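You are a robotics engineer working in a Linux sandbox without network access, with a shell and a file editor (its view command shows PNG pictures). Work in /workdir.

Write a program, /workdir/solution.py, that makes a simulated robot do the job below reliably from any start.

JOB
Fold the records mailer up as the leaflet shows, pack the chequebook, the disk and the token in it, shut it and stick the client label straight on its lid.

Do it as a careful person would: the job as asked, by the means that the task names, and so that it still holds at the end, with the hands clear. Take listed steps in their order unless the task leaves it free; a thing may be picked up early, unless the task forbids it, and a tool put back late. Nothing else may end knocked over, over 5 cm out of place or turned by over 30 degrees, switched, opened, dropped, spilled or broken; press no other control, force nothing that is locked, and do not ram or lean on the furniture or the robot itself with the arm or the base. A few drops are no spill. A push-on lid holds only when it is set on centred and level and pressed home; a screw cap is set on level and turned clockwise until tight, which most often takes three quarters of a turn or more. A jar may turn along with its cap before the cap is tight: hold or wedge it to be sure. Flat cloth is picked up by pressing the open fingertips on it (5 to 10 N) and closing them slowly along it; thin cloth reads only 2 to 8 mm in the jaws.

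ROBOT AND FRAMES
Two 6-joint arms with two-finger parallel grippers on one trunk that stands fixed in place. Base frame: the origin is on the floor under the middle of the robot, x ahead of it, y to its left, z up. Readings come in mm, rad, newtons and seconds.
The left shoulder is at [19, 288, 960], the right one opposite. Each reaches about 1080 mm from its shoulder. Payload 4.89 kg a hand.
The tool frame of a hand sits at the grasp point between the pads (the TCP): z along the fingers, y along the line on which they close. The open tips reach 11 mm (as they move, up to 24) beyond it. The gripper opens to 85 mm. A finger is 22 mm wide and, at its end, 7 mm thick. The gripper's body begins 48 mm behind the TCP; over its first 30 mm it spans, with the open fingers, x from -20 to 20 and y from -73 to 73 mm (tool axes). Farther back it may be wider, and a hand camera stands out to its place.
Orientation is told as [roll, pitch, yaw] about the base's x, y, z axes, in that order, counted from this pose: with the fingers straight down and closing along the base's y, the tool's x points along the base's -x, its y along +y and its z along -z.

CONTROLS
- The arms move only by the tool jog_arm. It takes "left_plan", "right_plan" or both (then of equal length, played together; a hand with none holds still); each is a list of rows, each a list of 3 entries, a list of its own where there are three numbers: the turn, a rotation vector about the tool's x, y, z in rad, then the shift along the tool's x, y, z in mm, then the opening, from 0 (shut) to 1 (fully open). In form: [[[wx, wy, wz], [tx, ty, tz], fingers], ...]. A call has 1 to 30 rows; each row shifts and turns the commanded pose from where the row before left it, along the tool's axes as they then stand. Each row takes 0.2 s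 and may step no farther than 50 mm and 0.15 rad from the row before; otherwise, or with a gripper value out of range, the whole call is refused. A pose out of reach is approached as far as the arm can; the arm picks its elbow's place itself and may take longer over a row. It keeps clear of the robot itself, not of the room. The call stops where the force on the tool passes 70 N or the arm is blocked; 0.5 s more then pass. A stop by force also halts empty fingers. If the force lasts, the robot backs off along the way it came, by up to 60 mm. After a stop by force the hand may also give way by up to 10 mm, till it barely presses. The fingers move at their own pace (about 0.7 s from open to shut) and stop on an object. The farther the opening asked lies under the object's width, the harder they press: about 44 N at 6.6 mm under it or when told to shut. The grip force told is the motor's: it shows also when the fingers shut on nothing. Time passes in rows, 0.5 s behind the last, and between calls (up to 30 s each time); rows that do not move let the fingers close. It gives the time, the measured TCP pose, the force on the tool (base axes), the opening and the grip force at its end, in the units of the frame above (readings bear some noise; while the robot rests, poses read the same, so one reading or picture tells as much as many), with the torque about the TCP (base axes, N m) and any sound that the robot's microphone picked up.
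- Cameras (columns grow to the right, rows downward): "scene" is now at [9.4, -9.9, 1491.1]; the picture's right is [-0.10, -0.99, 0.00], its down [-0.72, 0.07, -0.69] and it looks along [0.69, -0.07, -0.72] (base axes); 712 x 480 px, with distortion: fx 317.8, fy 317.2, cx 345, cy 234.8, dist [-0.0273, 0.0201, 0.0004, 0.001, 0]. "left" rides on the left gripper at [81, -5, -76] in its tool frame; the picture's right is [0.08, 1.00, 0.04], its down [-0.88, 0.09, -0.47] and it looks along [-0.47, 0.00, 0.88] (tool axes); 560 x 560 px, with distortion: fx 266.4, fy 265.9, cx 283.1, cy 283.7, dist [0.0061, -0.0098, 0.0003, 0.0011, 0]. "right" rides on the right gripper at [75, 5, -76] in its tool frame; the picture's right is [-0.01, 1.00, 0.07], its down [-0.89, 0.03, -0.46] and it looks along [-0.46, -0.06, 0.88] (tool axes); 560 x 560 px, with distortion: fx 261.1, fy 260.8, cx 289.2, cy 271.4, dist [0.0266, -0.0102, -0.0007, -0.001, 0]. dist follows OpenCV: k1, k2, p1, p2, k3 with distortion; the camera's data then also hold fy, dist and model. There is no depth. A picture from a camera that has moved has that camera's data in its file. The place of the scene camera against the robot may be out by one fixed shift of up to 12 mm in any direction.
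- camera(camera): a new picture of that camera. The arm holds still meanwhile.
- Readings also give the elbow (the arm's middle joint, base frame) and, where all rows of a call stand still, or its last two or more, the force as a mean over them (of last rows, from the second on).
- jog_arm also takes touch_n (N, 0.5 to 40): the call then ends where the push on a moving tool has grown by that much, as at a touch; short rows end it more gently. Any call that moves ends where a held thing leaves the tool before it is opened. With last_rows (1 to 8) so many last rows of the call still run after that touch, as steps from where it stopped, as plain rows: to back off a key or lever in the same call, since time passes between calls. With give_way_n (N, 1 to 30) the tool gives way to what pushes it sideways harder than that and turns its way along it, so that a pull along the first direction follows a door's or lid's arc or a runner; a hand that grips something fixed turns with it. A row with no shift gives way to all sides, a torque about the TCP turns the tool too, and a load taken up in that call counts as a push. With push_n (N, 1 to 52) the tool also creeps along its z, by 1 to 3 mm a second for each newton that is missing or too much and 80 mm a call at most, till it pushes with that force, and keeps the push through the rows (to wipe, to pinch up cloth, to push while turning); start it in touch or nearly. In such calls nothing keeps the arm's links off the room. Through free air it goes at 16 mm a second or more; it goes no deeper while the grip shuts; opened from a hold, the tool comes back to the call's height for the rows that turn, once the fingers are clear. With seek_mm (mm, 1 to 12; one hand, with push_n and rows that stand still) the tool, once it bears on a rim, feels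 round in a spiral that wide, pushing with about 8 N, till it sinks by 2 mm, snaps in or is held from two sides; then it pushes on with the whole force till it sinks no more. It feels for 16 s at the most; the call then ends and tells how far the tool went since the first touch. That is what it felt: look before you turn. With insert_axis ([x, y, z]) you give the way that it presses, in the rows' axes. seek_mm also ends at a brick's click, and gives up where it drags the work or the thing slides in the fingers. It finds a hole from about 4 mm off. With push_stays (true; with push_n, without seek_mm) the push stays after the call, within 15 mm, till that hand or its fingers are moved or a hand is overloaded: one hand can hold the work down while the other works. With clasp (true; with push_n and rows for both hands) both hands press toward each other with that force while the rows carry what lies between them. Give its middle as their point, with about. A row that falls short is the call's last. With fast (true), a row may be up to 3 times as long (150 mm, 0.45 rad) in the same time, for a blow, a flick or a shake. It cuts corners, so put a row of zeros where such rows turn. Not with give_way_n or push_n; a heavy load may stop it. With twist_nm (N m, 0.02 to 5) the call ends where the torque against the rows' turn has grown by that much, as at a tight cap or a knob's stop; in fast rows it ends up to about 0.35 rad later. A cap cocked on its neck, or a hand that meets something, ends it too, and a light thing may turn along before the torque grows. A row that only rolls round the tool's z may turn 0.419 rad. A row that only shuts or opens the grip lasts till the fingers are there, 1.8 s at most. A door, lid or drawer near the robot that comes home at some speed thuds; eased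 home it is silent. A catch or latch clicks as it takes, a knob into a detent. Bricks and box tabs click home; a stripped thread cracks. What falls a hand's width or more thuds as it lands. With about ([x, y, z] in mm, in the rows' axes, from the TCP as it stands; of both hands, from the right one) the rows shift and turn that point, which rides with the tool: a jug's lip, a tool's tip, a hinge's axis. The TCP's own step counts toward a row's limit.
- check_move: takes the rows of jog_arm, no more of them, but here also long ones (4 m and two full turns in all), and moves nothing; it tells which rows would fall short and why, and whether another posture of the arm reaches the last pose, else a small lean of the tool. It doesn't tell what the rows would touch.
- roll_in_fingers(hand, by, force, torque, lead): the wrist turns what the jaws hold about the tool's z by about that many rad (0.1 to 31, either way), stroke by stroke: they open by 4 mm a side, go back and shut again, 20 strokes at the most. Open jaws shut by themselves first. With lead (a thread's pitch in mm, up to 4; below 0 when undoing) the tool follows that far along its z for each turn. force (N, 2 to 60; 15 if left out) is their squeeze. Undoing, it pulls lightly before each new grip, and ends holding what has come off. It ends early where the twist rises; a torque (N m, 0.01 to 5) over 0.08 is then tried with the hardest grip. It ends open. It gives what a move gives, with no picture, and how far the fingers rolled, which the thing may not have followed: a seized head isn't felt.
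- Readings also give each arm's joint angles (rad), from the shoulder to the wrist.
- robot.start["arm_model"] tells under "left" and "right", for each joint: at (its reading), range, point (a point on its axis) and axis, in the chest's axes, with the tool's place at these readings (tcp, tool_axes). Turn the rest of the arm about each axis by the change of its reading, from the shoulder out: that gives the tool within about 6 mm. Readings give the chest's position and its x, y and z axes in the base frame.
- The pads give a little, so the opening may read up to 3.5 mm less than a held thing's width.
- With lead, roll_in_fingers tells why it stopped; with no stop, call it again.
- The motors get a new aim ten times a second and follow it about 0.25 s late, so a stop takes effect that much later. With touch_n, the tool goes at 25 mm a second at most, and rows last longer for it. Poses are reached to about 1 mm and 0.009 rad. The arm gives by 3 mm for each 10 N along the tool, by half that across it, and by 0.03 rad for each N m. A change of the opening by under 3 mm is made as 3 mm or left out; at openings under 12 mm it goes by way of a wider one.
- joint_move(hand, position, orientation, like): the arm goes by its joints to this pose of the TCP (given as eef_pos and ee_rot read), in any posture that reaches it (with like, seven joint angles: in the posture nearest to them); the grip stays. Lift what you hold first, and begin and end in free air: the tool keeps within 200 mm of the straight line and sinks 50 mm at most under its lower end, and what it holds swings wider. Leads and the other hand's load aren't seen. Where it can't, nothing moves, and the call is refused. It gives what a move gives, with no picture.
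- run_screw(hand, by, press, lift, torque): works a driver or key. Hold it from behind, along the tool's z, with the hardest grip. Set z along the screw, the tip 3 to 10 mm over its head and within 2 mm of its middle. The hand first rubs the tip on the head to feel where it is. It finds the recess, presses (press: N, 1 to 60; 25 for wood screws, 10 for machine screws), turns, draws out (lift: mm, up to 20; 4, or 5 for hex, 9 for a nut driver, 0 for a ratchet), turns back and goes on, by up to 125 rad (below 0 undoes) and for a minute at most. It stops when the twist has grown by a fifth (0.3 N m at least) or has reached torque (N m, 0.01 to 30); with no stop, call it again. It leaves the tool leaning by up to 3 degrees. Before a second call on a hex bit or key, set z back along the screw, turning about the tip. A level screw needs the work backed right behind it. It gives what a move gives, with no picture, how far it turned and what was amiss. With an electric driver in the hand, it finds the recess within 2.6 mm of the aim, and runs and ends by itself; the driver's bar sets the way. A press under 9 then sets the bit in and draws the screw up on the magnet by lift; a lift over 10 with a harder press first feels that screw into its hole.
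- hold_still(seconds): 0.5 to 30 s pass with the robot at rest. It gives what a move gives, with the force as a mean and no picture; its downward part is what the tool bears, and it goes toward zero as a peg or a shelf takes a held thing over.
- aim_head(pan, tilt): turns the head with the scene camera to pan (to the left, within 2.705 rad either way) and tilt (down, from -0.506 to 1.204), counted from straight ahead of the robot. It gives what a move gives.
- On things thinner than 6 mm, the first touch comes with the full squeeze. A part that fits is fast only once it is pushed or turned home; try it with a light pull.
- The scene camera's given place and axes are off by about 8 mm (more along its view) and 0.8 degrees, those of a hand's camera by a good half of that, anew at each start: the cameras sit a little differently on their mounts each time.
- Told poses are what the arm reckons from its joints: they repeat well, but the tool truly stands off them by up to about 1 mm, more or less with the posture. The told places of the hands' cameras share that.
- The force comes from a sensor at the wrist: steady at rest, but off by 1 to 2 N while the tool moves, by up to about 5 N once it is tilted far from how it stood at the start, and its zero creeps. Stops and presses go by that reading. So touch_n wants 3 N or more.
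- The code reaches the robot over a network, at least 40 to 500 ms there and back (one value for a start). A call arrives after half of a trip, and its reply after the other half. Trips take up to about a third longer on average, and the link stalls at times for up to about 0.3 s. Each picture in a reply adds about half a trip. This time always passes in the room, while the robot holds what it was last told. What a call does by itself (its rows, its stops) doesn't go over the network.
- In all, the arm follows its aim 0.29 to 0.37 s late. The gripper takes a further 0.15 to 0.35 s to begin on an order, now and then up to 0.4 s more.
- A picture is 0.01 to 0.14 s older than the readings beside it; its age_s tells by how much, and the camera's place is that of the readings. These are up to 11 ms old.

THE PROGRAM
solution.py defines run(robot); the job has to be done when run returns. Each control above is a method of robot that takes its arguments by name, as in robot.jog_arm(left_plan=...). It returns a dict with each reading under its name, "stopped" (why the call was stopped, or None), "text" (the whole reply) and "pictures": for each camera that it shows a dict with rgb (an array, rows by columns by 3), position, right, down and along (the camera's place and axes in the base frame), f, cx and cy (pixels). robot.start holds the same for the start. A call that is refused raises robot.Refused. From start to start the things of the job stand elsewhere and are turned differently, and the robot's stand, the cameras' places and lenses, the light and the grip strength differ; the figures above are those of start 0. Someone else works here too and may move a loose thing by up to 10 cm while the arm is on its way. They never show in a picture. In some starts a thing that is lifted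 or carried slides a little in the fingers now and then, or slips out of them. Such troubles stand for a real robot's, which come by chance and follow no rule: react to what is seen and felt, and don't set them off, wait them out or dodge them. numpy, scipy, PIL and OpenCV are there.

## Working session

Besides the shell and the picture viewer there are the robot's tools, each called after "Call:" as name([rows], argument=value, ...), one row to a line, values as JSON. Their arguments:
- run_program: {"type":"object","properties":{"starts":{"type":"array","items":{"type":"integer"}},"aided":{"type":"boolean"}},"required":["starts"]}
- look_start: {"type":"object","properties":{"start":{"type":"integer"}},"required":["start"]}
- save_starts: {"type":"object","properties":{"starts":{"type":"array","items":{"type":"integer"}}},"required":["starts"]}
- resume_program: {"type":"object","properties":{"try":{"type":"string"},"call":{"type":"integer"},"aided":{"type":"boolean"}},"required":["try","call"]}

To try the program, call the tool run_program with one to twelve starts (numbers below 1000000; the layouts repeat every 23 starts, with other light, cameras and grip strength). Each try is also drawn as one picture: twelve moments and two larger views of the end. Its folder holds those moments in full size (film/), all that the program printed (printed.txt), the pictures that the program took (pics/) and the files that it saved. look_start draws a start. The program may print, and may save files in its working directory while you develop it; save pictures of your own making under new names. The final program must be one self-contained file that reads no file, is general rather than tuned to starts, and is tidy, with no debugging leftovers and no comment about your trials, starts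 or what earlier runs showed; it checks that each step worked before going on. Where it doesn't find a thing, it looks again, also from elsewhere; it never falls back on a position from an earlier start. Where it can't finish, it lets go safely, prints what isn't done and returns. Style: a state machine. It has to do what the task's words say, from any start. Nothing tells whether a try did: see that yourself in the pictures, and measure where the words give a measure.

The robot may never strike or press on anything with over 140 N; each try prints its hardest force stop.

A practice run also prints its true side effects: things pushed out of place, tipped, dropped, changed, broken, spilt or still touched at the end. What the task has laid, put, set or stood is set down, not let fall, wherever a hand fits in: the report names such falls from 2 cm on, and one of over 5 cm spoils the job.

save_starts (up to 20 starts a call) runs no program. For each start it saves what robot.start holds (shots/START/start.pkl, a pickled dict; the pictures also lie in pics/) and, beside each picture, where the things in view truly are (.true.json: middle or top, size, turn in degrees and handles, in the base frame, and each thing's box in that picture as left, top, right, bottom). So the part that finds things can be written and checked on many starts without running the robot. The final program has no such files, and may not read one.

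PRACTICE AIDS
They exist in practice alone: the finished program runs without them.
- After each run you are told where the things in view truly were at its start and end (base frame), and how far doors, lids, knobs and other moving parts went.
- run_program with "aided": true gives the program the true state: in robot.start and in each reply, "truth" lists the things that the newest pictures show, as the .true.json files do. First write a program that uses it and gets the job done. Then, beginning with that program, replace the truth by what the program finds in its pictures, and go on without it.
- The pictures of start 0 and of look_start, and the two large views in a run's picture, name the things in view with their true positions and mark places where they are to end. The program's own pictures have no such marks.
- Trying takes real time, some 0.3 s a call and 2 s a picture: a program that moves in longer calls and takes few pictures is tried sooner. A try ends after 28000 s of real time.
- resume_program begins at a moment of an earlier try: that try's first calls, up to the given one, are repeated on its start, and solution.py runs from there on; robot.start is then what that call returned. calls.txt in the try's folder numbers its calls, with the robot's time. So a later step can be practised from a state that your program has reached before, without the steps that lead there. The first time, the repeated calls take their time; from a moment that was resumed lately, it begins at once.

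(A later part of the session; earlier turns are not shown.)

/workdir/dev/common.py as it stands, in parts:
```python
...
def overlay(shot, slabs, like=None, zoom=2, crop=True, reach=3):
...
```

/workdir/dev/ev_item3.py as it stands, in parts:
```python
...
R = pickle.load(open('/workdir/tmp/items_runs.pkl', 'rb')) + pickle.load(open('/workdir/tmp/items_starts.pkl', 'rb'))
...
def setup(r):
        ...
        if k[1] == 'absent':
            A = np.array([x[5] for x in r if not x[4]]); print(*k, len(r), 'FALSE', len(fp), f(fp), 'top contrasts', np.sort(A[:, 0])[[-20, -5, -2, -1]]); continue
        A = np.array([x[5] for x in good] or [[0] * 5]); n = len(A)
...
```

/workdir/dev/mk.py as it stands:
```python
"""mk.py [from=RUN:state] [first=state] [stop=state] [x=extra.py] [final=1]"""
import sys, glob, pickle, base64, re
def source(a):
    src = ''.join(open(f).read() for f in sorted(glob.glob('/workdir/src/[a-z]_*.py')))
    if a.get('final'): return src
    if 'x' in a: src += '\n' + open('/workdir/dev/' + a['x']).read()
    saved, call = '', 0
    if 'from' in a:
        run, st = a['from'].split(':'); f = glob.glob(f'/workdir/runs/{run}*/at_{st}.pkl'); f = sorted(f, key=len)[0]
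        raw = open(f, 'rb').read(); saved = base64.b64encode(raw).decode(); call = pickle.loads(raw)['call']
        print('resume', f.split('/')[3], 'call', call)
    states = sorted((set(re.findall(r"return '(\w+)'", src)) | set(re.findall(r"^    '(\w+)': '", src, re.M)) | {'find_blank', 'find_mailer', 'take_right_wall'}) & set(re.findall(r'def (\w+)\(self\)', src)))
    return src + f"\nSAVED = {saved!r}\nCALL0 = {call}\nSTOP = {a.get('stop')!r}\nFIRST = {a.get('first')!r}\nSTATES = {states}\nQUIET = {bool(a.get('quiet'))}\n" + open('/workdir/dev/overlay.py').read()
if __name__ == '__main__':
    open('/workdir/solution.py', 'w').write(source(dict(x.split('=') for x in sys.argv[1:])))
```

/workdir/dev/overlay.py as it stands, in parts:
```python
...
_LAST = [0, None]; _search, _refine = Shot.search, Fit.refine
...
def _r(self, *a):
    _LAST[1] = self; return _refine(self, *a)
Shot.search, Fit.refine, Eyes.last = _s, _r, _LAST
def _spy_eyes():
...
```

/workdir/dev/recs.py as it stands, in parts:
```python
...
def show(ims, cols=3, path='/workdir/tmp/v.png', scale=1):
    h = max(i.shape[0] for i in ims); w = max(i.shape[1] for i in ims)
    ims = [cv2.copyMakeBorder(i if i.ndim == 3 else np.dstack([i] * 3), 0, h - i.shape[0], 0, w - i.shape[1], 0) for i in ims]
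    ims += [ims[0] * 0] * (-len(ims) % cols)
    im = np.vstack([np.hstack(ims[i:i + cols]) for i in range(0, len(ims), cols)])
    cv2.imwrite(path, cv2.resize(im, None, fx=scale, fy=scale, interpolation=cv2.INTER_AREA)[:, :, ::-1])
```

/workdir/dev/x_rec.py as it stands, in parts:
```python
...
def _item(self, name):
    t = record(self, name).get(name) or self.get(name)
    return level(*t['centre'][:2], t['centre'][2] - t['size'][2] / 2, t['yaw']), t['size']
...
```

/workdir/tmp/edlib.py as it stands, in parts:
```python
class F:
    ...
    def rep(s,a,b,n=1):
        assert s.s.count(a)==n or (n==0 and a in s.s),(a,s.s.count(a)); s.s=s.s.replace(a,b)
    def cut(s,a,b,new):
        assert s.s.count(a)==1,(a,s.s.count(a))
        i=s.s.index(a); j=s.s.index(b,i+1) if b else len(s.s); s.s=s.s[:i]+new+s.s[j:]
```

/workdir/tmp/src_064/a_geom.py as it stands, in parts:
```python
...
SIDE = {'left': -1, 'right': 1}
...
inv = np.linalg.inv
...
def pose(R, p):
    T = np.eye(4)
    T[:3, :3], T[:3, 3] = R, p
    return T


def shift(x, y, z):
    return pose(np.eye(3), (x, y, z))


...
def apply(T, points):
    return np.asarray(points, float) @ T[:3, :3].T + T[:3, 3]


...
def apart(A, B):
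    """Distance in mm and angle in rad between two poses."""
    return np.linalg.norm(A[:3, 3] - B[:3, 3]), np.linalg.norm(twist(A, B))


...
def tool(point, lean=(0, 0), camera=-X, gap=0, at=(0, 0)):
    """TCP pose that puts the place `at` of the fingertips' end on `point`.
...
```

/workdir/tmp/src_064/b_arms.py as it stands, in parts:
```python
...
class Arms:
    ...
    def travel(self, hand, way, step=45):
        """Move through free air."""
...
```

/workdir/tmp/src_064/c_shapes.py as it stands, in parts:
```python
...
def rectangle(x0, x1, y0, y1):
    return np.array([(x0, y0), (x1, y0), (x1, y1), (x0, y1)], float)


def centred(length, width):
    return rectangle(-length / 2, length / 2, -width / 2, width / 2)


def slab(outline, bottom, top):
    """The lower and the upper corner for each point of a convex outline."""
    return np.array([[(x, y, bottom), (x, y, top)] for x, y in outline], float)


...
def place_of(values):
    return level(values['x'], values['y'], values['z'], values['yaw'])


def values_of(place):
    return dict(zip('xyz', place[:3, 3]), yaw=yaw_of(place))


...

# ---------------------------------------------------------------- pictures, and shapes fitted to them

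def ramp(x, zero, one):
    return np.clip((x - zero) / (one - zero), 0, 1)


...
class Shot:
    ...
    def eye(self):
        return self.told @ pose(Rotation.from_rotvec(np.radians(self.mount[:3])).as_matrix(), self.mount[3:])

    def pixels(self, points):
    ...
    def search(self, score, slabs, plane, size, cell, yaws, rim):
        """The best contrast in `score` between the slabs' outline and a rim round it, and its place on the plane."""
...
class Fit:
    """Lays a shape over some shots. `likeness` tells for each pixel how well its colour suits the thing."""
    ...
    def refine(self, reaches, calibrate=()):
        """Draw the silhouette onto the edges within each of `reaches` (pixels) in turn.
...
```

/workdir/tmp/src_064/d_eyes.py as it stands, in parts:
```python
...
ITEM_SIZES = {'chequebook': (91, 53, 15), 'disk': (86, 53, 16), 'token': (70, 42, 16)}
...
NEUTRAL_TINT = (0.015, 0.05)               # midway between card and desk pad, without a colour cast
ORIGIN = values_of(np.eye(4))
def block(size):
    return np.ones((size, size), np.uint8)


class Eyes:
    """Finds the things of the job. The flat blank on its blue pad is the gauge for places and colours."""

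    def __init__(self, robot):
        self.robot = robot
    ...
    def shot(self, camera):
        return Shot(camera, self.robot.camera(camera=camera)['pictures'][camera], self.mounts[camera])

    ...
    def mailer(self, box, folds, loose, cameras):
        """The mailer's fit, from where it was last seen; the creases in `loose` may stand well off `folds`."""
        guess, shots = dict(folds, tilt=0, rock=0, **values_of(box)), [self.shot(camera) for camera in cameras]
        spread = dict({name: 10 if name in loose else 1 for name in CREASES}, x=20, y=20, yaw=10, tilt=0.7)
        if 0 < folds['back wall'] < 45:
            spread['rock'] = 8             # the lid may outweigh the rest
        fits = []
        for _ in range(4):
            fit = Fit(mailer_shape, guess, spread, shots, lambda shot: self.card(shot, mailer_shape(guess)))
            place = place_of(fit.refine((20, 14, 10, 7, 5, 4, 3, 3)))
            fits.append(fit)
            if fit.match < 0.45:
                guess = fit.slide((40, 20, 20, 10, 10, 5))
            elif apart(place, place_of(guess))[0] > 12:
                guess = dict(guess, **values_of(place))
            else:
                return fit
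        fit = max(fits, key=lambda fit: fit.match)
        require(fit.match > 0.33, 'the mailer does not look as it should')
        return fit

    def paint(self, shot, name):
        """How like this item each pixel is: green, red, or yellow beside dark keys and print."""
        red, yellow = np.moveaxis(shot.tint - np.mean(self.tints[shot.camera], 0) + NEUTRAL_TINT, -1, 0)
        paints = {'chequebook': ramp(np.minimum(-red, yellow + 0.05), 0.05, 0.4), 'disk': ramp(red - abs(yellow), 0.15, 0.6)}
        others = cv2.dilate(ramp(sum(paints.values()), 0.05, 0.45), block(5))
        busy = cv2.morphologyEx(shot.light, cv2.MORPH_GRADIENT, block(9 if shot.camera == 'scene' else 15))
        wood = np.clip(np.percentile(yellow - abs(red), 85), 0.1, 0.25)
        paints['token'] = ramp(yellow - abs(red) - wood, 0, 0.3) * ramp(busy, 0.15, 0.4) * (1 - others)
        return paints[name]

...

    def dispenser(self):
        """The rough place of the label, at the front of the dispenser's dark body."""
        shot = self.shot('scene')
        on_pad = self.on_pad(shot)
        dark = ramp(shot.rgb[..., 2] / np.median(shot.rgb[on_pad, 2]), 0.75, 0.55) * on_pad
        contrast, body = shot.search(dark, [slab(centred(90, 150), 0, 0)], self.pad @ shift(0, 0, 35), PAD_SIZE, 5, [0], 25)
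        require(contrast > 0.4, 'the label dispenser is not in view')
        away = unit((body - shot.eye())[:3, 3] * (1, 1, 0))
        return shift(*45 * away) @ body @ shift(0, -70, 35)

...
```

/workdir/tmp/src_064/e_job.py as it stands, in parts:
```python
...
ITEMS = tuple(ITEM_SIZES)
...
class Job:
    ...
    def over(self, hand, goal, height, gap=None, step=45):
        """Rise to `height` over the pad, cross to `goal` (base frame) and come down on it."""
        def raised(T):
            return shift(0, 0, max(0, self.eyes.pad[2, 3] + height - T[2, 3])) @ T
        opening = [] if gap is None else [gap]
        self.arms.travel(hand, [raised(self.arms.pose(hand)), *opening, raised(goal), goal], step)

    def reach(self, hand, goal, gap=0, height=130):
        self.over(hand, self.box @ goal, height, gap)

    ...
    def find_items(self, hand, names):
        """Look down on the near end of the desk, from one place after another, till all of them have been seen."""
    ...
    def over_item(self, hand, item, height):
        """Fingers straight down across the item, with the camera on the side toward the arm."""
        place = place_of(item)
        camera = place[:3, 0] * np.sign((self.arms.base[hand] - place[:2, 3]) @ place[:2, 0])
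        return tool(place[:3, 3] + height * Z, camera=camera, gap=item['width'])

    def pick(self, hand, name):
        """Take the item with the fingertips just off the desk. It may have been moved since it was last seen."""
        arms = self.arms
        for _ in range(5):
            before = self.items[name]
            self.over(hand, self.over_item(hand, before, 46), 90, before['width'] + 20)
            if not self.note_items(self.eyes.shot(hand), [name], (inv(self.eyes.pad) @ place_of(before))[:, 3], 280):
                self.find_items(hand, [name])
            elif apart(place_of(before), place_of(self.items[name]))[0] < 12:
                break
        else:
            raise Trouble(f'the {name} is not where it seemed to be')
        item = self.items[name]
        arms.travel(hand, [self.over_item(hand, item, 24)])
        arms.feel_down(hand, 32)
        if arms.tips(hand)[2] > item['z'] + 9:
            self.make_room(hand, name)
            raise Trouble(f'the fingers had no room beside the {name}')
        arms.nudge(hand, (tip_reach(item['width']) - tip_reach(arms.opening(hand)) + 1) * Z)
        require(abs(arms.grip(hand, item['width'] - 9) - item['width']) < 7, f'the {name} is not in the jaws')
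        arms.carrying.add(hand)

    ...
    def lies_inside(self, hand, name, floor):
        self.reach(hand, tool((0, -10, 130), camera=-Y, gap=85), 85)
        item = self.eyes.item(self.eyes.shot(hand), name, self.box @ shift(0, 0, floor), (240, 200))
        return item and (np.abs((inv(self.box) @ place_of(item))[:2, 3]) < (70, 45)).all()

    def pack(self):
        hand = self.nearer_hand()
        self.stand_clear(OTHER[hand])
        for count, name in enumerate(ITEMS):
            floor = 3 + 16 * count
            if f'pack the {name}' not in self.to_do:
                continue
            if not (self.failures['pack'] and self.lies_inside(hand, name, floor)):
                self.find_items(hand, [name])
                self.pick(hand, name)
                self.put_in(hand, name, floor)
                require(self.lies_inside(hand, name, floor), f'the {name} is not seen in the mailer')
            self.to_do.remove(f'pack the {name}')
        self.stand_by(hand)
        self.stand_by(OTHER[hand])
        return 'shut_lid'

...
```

```bash
cd /workdir && cat > tmp/ed.py <<'E'
from edlib import *
with F('src/c_shapes.py') as f:
    f.rep('''

# ---------------------------------------------------------------- pictures''', '''

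def keypad_shape(values):
    """The token's row of keys and its display."""
    top, size = place_of(values) @ shift(0, 0, values['height']), (values['length'], values['width'])
    return [apply(top, slab(rectangle(-0.4, 0.4, y, y + 0.285) * size, 0, 0)) for y in (-0.375, 0.09)]


# ---------------------------------------------------------------- pictures''')
with F('src/d_eyes.py') as f:
    f.rep('''    return np.ones((size, size), np.uint8)
''', '''    return np.ones((size, size), np.uint8)


def closed(image, width):
    """The image with all dips filled that are narrower than `width` pixels."""
    return cv2.morphologyEx(cv2.medianBlur(image.astype(np.float32), 3), cv2.MORPH_CLOSE, block(2 * int(width / 2) + 1))
''')
    f.cut('    def paint(self, shot, name):', '    def dispenser(self):', '''    def marks(self, shot, name, scale):
        """What the item is known by, the surest first: a shape, how like it each pixel is, and its grain in mm.

        The chequebook is green and the disk red. The token may be no yellower than the desk, and glare may hide its keypad.
        """
        red, yellow = np.moveaxis(shot.tint - np.mean(self.tints[shot.camera], 0) + NEUTRAL_TINT, -1, 0)
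        paints = {'chequebook': ramp(np.minimum(-red, yellow + 0.05), 0.05, 0.4),
                  'disk': ramp(red - np.clip(yellow / 2, 0, 0.3), 0.15, 0.5)}
        if name == 'token':
            yellow = np.maximum(yellow - abs(red), 0)
            yield keypad_shape, ramp(closed(yellow, 20 * scale) - yellow, 0.03, 0.3), 2
            others = cv2.dilate(ramp(sum(paints.values()), 0.05, 0.45), block(5))
            busy = cv2.morphologyEx(shot.light, cv2.MORPH_GRADIENT, block(9 if shot.camera == 'scene' else 15))
            wood = np.clip(np.percentile(yellow, 85), 0.1, 0.25)
            paints['token'] = ramp(yellow - wood, 0, 0.3) * ramp(busy, 0.15, 0.4) * (1 - others)
        yield item_shape, closed(paints[name], 16 * scale), 4

    def item(self, shot, name, plane, size):
        """The item's values, if the shot shows it standing on this patch of the plane."""
        length, width, height = ITEM_SIZES[name]
        unplaced, top = dict(ORIGIN, length=length, width=width, height=height), shift(0, 0, 0.9 * height) @ plane
        for shape, like, grain in self.marks(shot, name, shot.focus[0] / apart(shot.eye(), plane)[0]):
            contrast, place = shot.search(like, shape(unplaced), top, size, grain, range(0, 180, 3 * grain), grain ** 2)
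            guess = {**unplaced, **values_of(place), 'z': plane[2, 3]}
            fit = Fit(shape, guess, dict(x=20, y=20, yaw=20, length=4, width=grain - 1), [shot], lambda _: like)
            fit.refine((2.5 * grain, 2 * grain, 4, 4, 3))
            if contrast > 0.17 and fit.match > 0.5:
                return fit.values
        return None

''')
E
PYTHONPATH=tmp python3 tmp/ed.py; time python3 dev/ev_item3.py cdt
```

```text
chequebook absent 361 FALSE 0  top contrasts [0.04 0.06 0.11 0.13]
chequebook far      97 con [0.3  0.43 0.51] match [0.65 0.81 1.  ] max [11.6 10.7  1.9]
chequebook far-desk 98 con [0.29 0.41 0.5 ] match [0.69 1.   1.  ] max [ 2.3 10.7  1.2]
chequebook held     23 con [0.44 0.44 0.48] match [0.71 0.74 0.96] max [10.4  1.7  0.7]
chequebook inside   22 con [0.4  0.46 0.51] match [0.73 0.91 1.  ] max [2.2 1.6 0.5]
chequebook pre      35 con [0.41 0.45 0.5 ] match [0.9 1.  1. ] max [4.6 2.3 0.6]
chequebook pre-desk 42 con [0.37 0.44 0.48] match [0.8 1.  1. ] max [3.4 1.8 0.9] MISS 1 055_start12:278#138(0.42 0.46)
chequebook scene    123 con [0.22 0.32 0.41] match [0.54 0.61 0.8 ] max [36.1 32.4  8.4] MISS 9 s20#656(0.42 0.37) s35#701(0.31 0.48) s41#719(0.43 0.50) s57#767(0.18 0.18) s58#770(0.29 0.48) s209#812(0.39 0.50)
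chequebook start    163 con [0.29 0.36 0.48] match [0.52 0.61 0.94] max [27.2 25.5  6.1] MISS 25 s1#600(0.40 0.48) s2#604(0.35 0.36) s8#621(0.39 0.50) s15#643(0.50 0.30) s17#649(0.41 0.41) s18#652(0.26 0.27)
disk absent 410 FALSE 0  top contrasts [0.1  0.19 0.28 0.36]
disk       far      99 con [0.46 0.47 0.68] match [0.85 0.98 1.  ] max [2.5 1.6 2.8]
disk       far-desk 128 con [0.4  0.49 0.62] match [0.69 0.87 1.  ] max [2.  2.8 2.4]
disk       held     22 con [0.47 0.47 0.56] match [0.66 0.75 0.9 ] max [8.1 2.1 1.1] MISS 1 059_start86:297#445(0.50 0.46!)
disk       inside   22 con [0.43 0.51 0.61] match [0.89 1.   1.  ] max [1.8 1.9 0.7]
disk       pre      29 con [0.47 0.51 0.59] match [0.96 0.98 1.  ] max [1.7 1.4 0.5]
disk       pre-desk 29 con [0.52 0.56 0.6 ] match [0.9  0.96 1.  ] max [3.4 1.9 0.7]
disk       scene    123 con [0.3  0.47 0.6 ] match [0.73 0.92 1.  ] max [30.2 31.6  5.9] MISS 2 s233#884(0.45 0.39!) s256#952(0.44 0.44)
disk       start    102 con [0.37 0.52 0.63] match [0.71 0.98 1.  ] max [10.9 14.9  3.3] MISS 1 s59#775(0.30 0.50)
disk       xfar     3 con [0.34 0.34 0.52] match [0.62 0.62 1.  ] max [4.7 1.5 0.6]
disk       xpre     1 con [0.54 0.54 0.54] match [0.98 0.98 0.98] max [3.2 0.1 0.6]
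token absent 331 FALSE 0  top contrasts [0.15 0.26 0.32 0.36]
token      far      99 con [0.2  0.3  0.41] match [0.52 0.58 0.77] max [5.9 7.7 2.8]
token      far-desk 155 con [0.2  0.3  0.53] match [0.52 0.75 0.96] max [4.9 3.9 1.5]
token      held     22 con [0.46 0.62 0.7 ] match [0.56 0.88 0.9 ] max [8.4 1.8 0.7]
token      inside   22 con [0.56 0.62 0.67] match [0.88 0.88 0.94] max [2.3 1.5 0.9]
token      pre      37 con [0.48 0.57 0.7 ] match [0.77 0.85 0.88] max [6.8 1.9 0.8]
token      pre-desk 25 con [0.64 0.67 0.71] match [0.92 0.92 0.94] max [3.5 2.1 0.8]
token      scene    123 con [0.18 0.47 0.71] match [0.52 0.6  0.71] max [34.6 32.   9.3] MISS 10 s12#632(0.33 0.48) s25#671(0.38 0.48) s27#677(0.59 0.50) s30#686(0.17 0.29) s31#689(0.43 0.43) s32#692(0.62 0.50)
token      start    150 con [0.17 0.26 0.41] match [0.52 0.62 0.75] max [16.8 13.9  5.2] MISS 22 s0#597(0.38 0.48) s0#598(0.28 0.38) s15#643(0.40 0.10!) s18#651(0.22 0.50) s23#667(0.49 0.38) s24#670(0.31 0.50)
token      xfar     4 con [0.28 0.28 0.34] match [0.58 0.58 0.71] max [6.5 3.  1.5]
real	2m31.122s
user	3m53.724s
sys	0m7.597s
```

```bash
cd /workdir && cat > tmp/ed.py <<'E'
from edlib import *
with F('src/c_shapes.py') as f:
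    f.cut('def keypad_shape(values):', '''

# ---------------------------------------------------------------- pictures''', '''def cover_shape(values, parts=(centred(1, 1),)):
    """Parts of an item's top, given as shares of its length and width."""
    top, size = place_of(values) @ shift(0, 0, values['height']), (values['length'], values['width'])
    return [apply(top, slab(part * size, 0, 0)) for part in parts]


def keypad_shape(values):
    """The token's row of keys and its display."""
    return cover_shape(values, [rectangle(-0.4, 0.4, y, y + 0.285) for y in (-0.375, 0.09)])
''')
with F('src/d_eyes.py') as f:
    f.rep('What the item is known by, the surest first: a shape', 'Each thing that the item is known by: a shape')
    f.rep('''        yield item_shape, closed(paints[name], 16 * scale), 4
''', '''        for shape in (item_shape, cover_shape) if name == 'chequebook' else (item_shape,):
            yield shape, closed(paints[name], 16 * scale), 4
''')
    f.rep('''        for shape, like, grain in self''', '''        fits = []
        for shape, like, grain in self''')
    f.rep('''                return fit.values
        return None
''', '''                fits.append(fit)
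        return max(fits, key=lambda fit: fit.match).values if fits else None
''')
with F('dev/overlay.py') as f:
    f.rep('''    _LAST[1] = self; return _refine(self, *a)
''', '''    _LAST[1] = self; _ALL.append((_LAST[0], self)); del _ALL[:-3]; return _refine(self, *a)
_ALL = []; _item = Eyes.item
def _i(self, *a):
    v = _item(self, *a)
    for c, f in _ALL:
        if f.values is v: _LAST[:] = c, f
    return v
Eyes.item = _i
''')
E
PYTHONPATH=tmp python3 tmp/ed.py; sed -i "s/'top contrasts', np.sort(A\[:, 0\])\[\[-20, -5, -2, -1\]\]/'top', f(sorted([x for x in r if not x[4]], key=lambda x: -x[5][0] * (0.2 + x[5][1])))/" dev/ev_item3.py; time python3 dev/ev_item3.py cdt
```

```text
chequebook absent 361 FALSE 0  top 063_start9:303#566(0.13 0.04!) s228#871(0.11 0.00!) 054_start23:279#78(0.07 0.05!) 055_start7:292#275(0.06 0.08!) 054_start22:297#56(0.07 0.05!) 055_start55:284#256(0.06 0.07!)
chequebook far      97 con [0.3  0.43 0.51] match [0.87 1.   1.  ] max [5.1 4.5 1.3]
chequebook far-desk 98 con [0.29 0.41 0.5 ] match [1. 1. 1.] max [2.3 4.1 0.7]
chequebook held     23 con [0.44 0.44 0.48] match [0.91 0.93 0.96] max [6.7 1.7 0.7]
chequebook inside   22 con [0.4  0.46 0.51] match [0.73 0.96 1.  ] max [2.2 1.6 0.5]
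chequebook pre      35 con [0.41 0.45 0.5 ] match [0.91 1.   1.  ] max [4.6 1.4 0.6]
chequebook pre-desk 42 con [0.37 0.43 0.48] match [0.78 1.   1.  ] max [5.8 1.8 0.9]
chequebook scene    123 con [0.22 0.31 0.4 ] match [0.67 0.89 0.96] max [43.6 31.6  3.8] MISS 1 s57#767(0.18 0.32)
chequebook start    163 con [0.24 0.34 0.47] match [0.59 0.82 1.  ] max [18.  12.1  2.2] MISS 1 s227#867(0.21 0.36)
disk absent 410 FALSE 0  top 055_start8:301#298(0.36 0.37!) 055_start16:300#168(0.19 0.30!) 054_start19:297#43(0.20 0.22!) 055_start8:264#289(0.28 0.05!) 055_start12:326#150(0.20 0.09!) 054_start19:256#32(0.19 0.06!)
disk       far      99 con [0.46 0.47 0.68] match [0.85 0.98 1.  ] max [2.5 1.6 2.8]
disk       far-desk 128 con [0.4  0.49 0.62] match [0.69 0.87 1.  ] max [2.  2.8 2.4]
disk       held     22 con [0.47 0.47 0.56] match [0.66 0.75 0.9 ] max [8.1 2.1 1.1] MISS 1 059_start86:297#445(0.50 0.46!)
disk       inside   22 con [0.43 0.51 0.61] match [0.89 1.   1.  ] max [1.8 1.9 0.7]
disk       pre      29 con [0.47 0.51 0.59] match [0.96 0.98 1.  ] max [1.7 1.4 0.5]
disk       pre-desk 29 con [0.52 0.56 0.6 ] match [0.9  0.96 1.  ] max [3.4 1.9 0.7]
disk       scene    123 con [0.3  0.47 0.6 ] match [0.73 0.92 1.  ] max [30.2 31.6  5.9] MISS 2 s233#884(0.45 0.39!) s256#952(0.44 0.44)
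disk       start    102 con [0.37 0.52 0.63] match [0.71 0.98 1.  ] max [10.9 14.9  3.3] MISS 1 s59#775(0.30 0.50)
disk       xfar     3 con [0.34 0.34 0.52] match [0.62 0.62 1.  ] max [4.7 1.5 0.6]
disk       xpre     1 con [0.54 0.54 0.54] match [0.98 0.98 0.98] max [3.2 0.1 0.6]
token absent 331 FALSE 0  top s209#814(0.31 0.45!) s101#793(0.36 0.31!) s228#871(0.32 0.31!) s239#903(0.25 0.40!) s249#933(0.26 0.31!) s259#963(0.22 0.33!)
token      far      99 con [0.44 0.56 0.76] match [0.62 0.69 1.  ] max [7.7 7.7 2.8]
token      far-desk 155 con [0.22 0.48 0.63] match [0.64 0.88 1.  ] max [4.9 4.4 1.5]
token      held     22 con [0.61 0.66 0.74] match [0.67 0.88 0.94] max [11.7  1.7  0.7]
token      inside   22 con [0.65 0.71 0.79] match [0.95 0.98 1.  ] max [2.7 1.2 0.8]
token      pre      37 con [0.38 0.48 0.69] match [1. 1. 1.] max [6.2 1.4 0.6]
token      pre-desk 25 con [0.64 0.68 0.72] match [0.92 0.92 1.  ] max [3.5 2.6 0.8]
token      scene    123 con [0.18 0.47 0.72] match [0.52 0.6  0.71] max [34.6 32.   9.3] MISS 10 s12#632(0.33 0.48) s25#671(0.38 0.48) s27#677(0.59 0.50) s30#686(0.17 0.29) s31#689(0.43 0.43) s32#692(0.62 0.50)
token      start    150 con [0.24 0.37 0.67] match [0.52 0.64 1.  ] max [16.8 11.7  3.6] MISS 22 s0#597(0.38 0.48) s0#598(0.28 0.38) s15#643(0.40 0.10!) s18#651(0.22 0.50) s23#667(0.49 0.38) s24#670(0.31 0.50)
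token      xfar     4 con [0.28 0.28 0.34] match [0.58 0.58 0.71] max [6.5 3.  1.5]
real	2m20.835s
user	4m28.299s
sys	0m5.502s
```

```bash
cd /workdir && cat > dev/v_item3.py <<'E'
import sys; A = sys.argv[1:]; sys.argv = ['x', 'cdt']; __name__ = 'v'
exec(open('/workdir/dev/ev_item3.py').read()); ims = []
for a in A:
    name, = [n for n in ITEMS if n[0] == a[0]]; e, shot, kind, plane, size = setup(R[int(a[1:])]); e.item(shot, name, plane, size); c, f = e.last; like = f.views[0][1]
    ims.append(overlay(shot, f.shape(f.values), like, zoom=1, crop=False)); ims.append(np.dstack([like * 255] * 3).astype(np.uint8))
show(ims, 4, scale=0.7)
E
python3 dev/v_item3.py d298 d289 d445 t814 t793 t651
```

```text
(no output)
```

View /workdir/tmp/v.png

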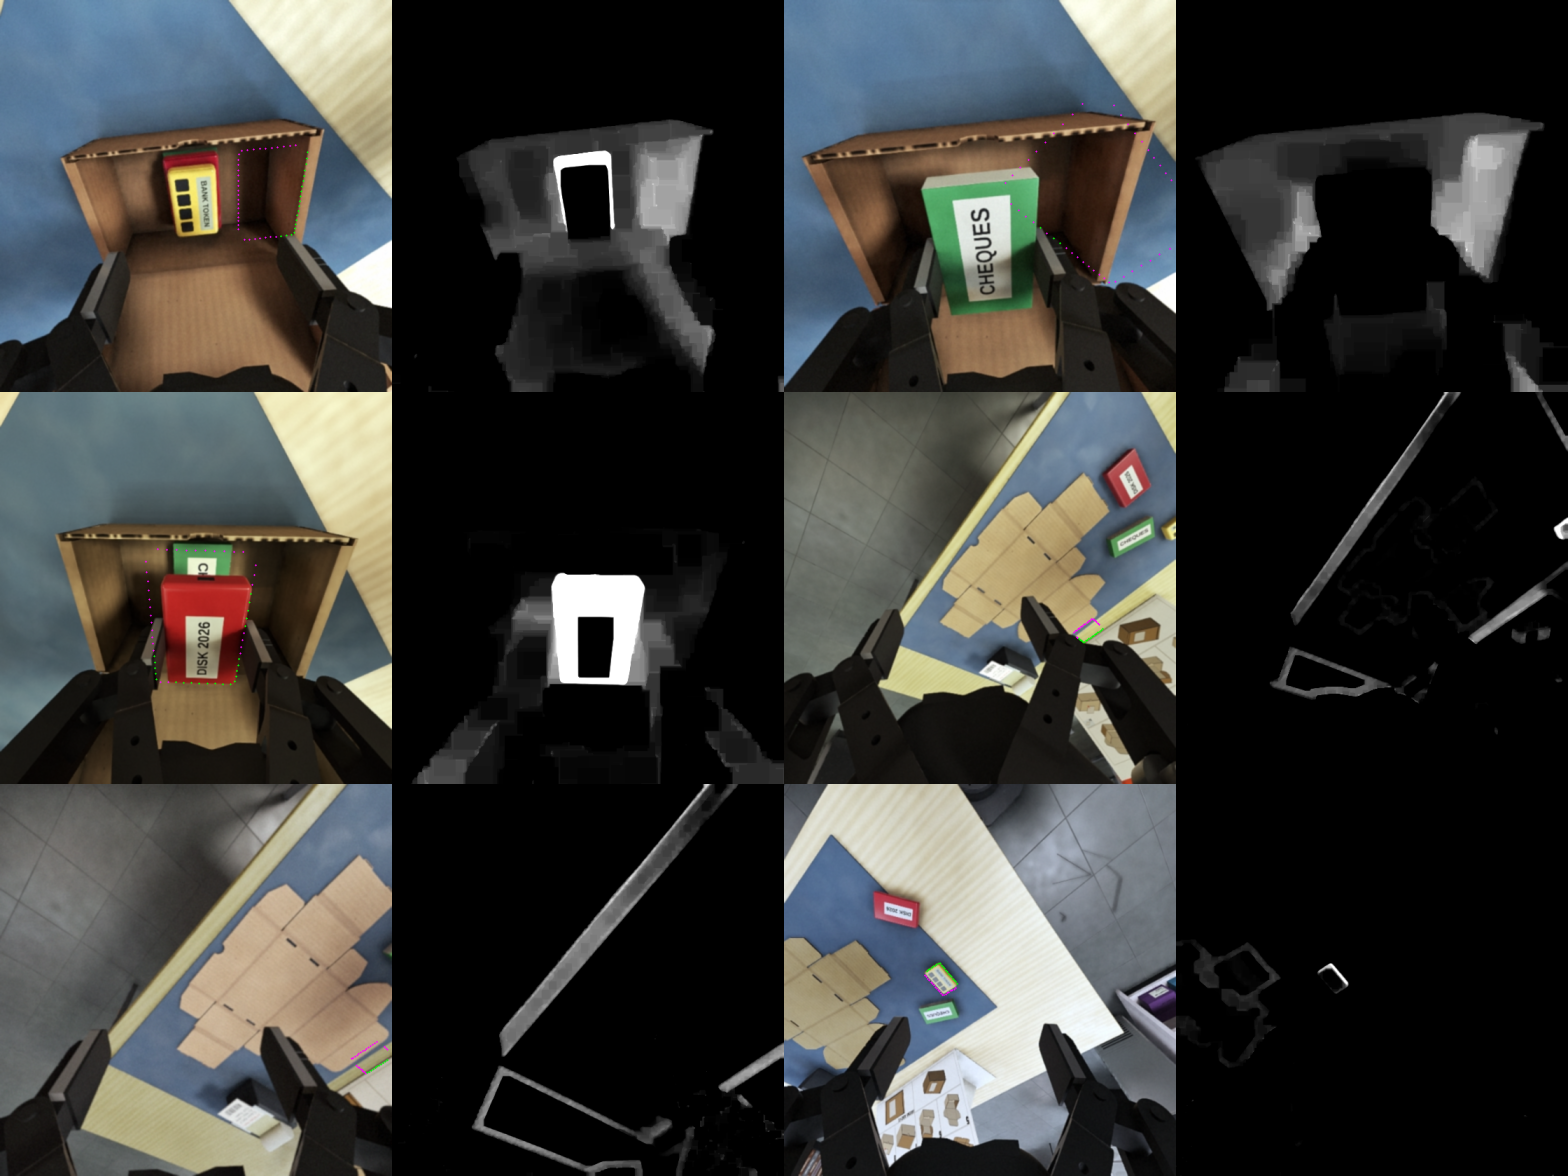

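```bash
cd /workdir && cat > tmp/ed.py <<'E'
from edlib import *
with F('src/d_eyes.py') as f:
    f.rep("0, 0.3), 0.15, 0.5)}", "0, 0.3), 0.15, 0.5) * ramp(shot.rgb @ (1, -1, 0), 25, 60)}")
with F('src/e_job.py') as f:
    f.rep('''                self.find_items(hand, [name])
            elif apart(''', '''                self.find_items(hand, [name])
            if apart(''')
    f.rep('''        arms.travel(hand, [self.over_item(hand, item, 24)])
''', '''        self.over(hand, self.over_item(hand, item, 24), arms.pose(hand)[2, 3] - item['z'], item['width'] + 20)
''')
    f.cut('''        self.reach(hand, tool((0, -10, 130), camera=-Y, gap=85), 85)''', '''    def pack(self):''', '''        for lean in (0, 18 * SIDE[hand]):
            self.reach(hand, tool((0, -10, 30), (lean, 0), -Y, 85) @ shift(0, 0, -100), 85)
            item = self.eyes.item(self.eyes.shot(hand), name, self.box @ shift(0, 0, floor), (240, 200))
            if item and (np.abs((inv(self.box) @ place_of(item))[:2, 3]) < (70, 45)).all():
                return True
        return False

''')
E
PYTHONPATH=tmp python3 tmp/ed.py; time python3 dev/ev_item3.py d; cat runs/065_start96/printed.txt; ls runs/065_start96/pics | grep png | tail -30 | tr '\n' ' '; cat runs/065_start109/printed.txt
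```

```text
disk absent 410 FALSE 0  top 055_start16:295#167(0.13 0.07!) s206#805(0.14 0.02!) 055_start39:320#222(0.09 0.11!) 056_start11:322#321(0.10 0.07!) s222#853(0.10 0.05!) 055_start55:300#260(0.08 0.06!)
disk       far      99 con [0.45 0.46 0.67] match [0.81 0.98 1.  ] max [2.5 1.8 2.9]
disk       far-desk 128 con [0.4  0.47 0.6 ] match [0.69 0.85 1.  ] max [2.1 2.8 2.5]
disk       held     22 con [0.45 0.5  0.56] match [0.67 0.73 0.94] max [8.2 2.  0.7] MISS 1 059_start86:297#445(0.50 0.44!)
disk       inside   22 con [0.56 0.58 0.61] match [0.96 1.   1.  ] max [1.9 2.  0.8]
disk       pre      29 con [0.46 0.49 0.58] match [0.96 0.98 1.  ] max [1.8 1.5 0.5]
disk       pre-desk 29 con [0.52 0.55 0.59] match [0.9  0.96 1.  ] max [3.3 1.9 0.7]
disk       scene    123 con [0.28 0.51 0.61] match [0.52 0.85 0.98] max [33.5 33.2  5.9] MISS 1 s206#803(0.08 0.17)
disk       start    102 con [0.41 0.53 0.63] match [0.69 0.98 1.  ] max [10.9 14.7  3.4] MISS 1 s59#775(0.17 0.50)
disk       xfar     3 con [0.32 0.32 0.51] match [0.6 0.6 1. ] max [4.7 1.5 0.7]
disk       xpre     1 con [0.53 0.53 0.53] match [0.98 0.98 0.98] max [3.  0.1 0.6]
lock_right_wall: the tabs of the right wall have not clicked home
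find_mailer: the mailer does not look as it should
find_mailer: the mailer does not look as it should
find_mailer: the mailer does not look as it should
find_mailer: the mailer does not look as it should
find_mailer: the mailer does not look as it should
find_mailer: the mailer does not look as it should
Not done: fold the mailer, pack the chequebook, pack the disk, pack the token, shut the mailer, stick the label on
153_scene.png 154_left.png 155_right.png 167_scene.png 168_left.png 169_right.png 187_scene.png 188_left.png 189_right.png 195_scene.png 196_left.png 197_right.png 248_scene.png 249_left.png 250_right.png 255_scene.png 256_left.png 257_right.png 260_scene.png 261_left.png 262_right.png 267_scene.png 268_left.png 269_right.png 272_scene.png 273_left.png 274_right.png 279_scene.png 280_left.png 281_right.png lock_left_wall: the tabs of the left wall have not clicked home
real	0m26.088s
user	0m48.142s
sys	0m2.190s
```

View /workdir/runs/065_start96/film.png

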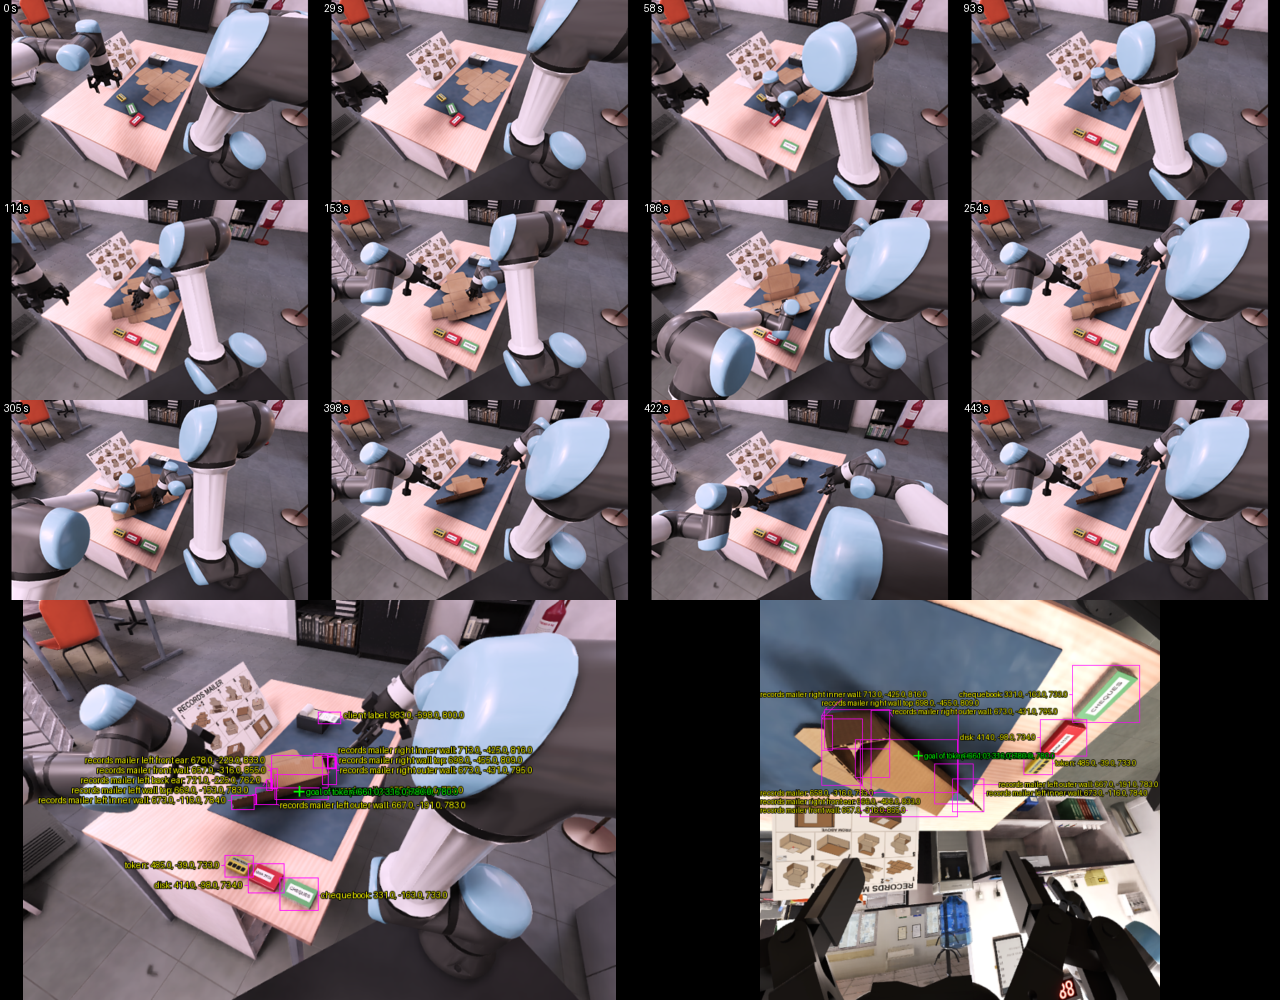

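```bash
cd /workdir && python3 dev/mk.py
```

```text
(no output)
```

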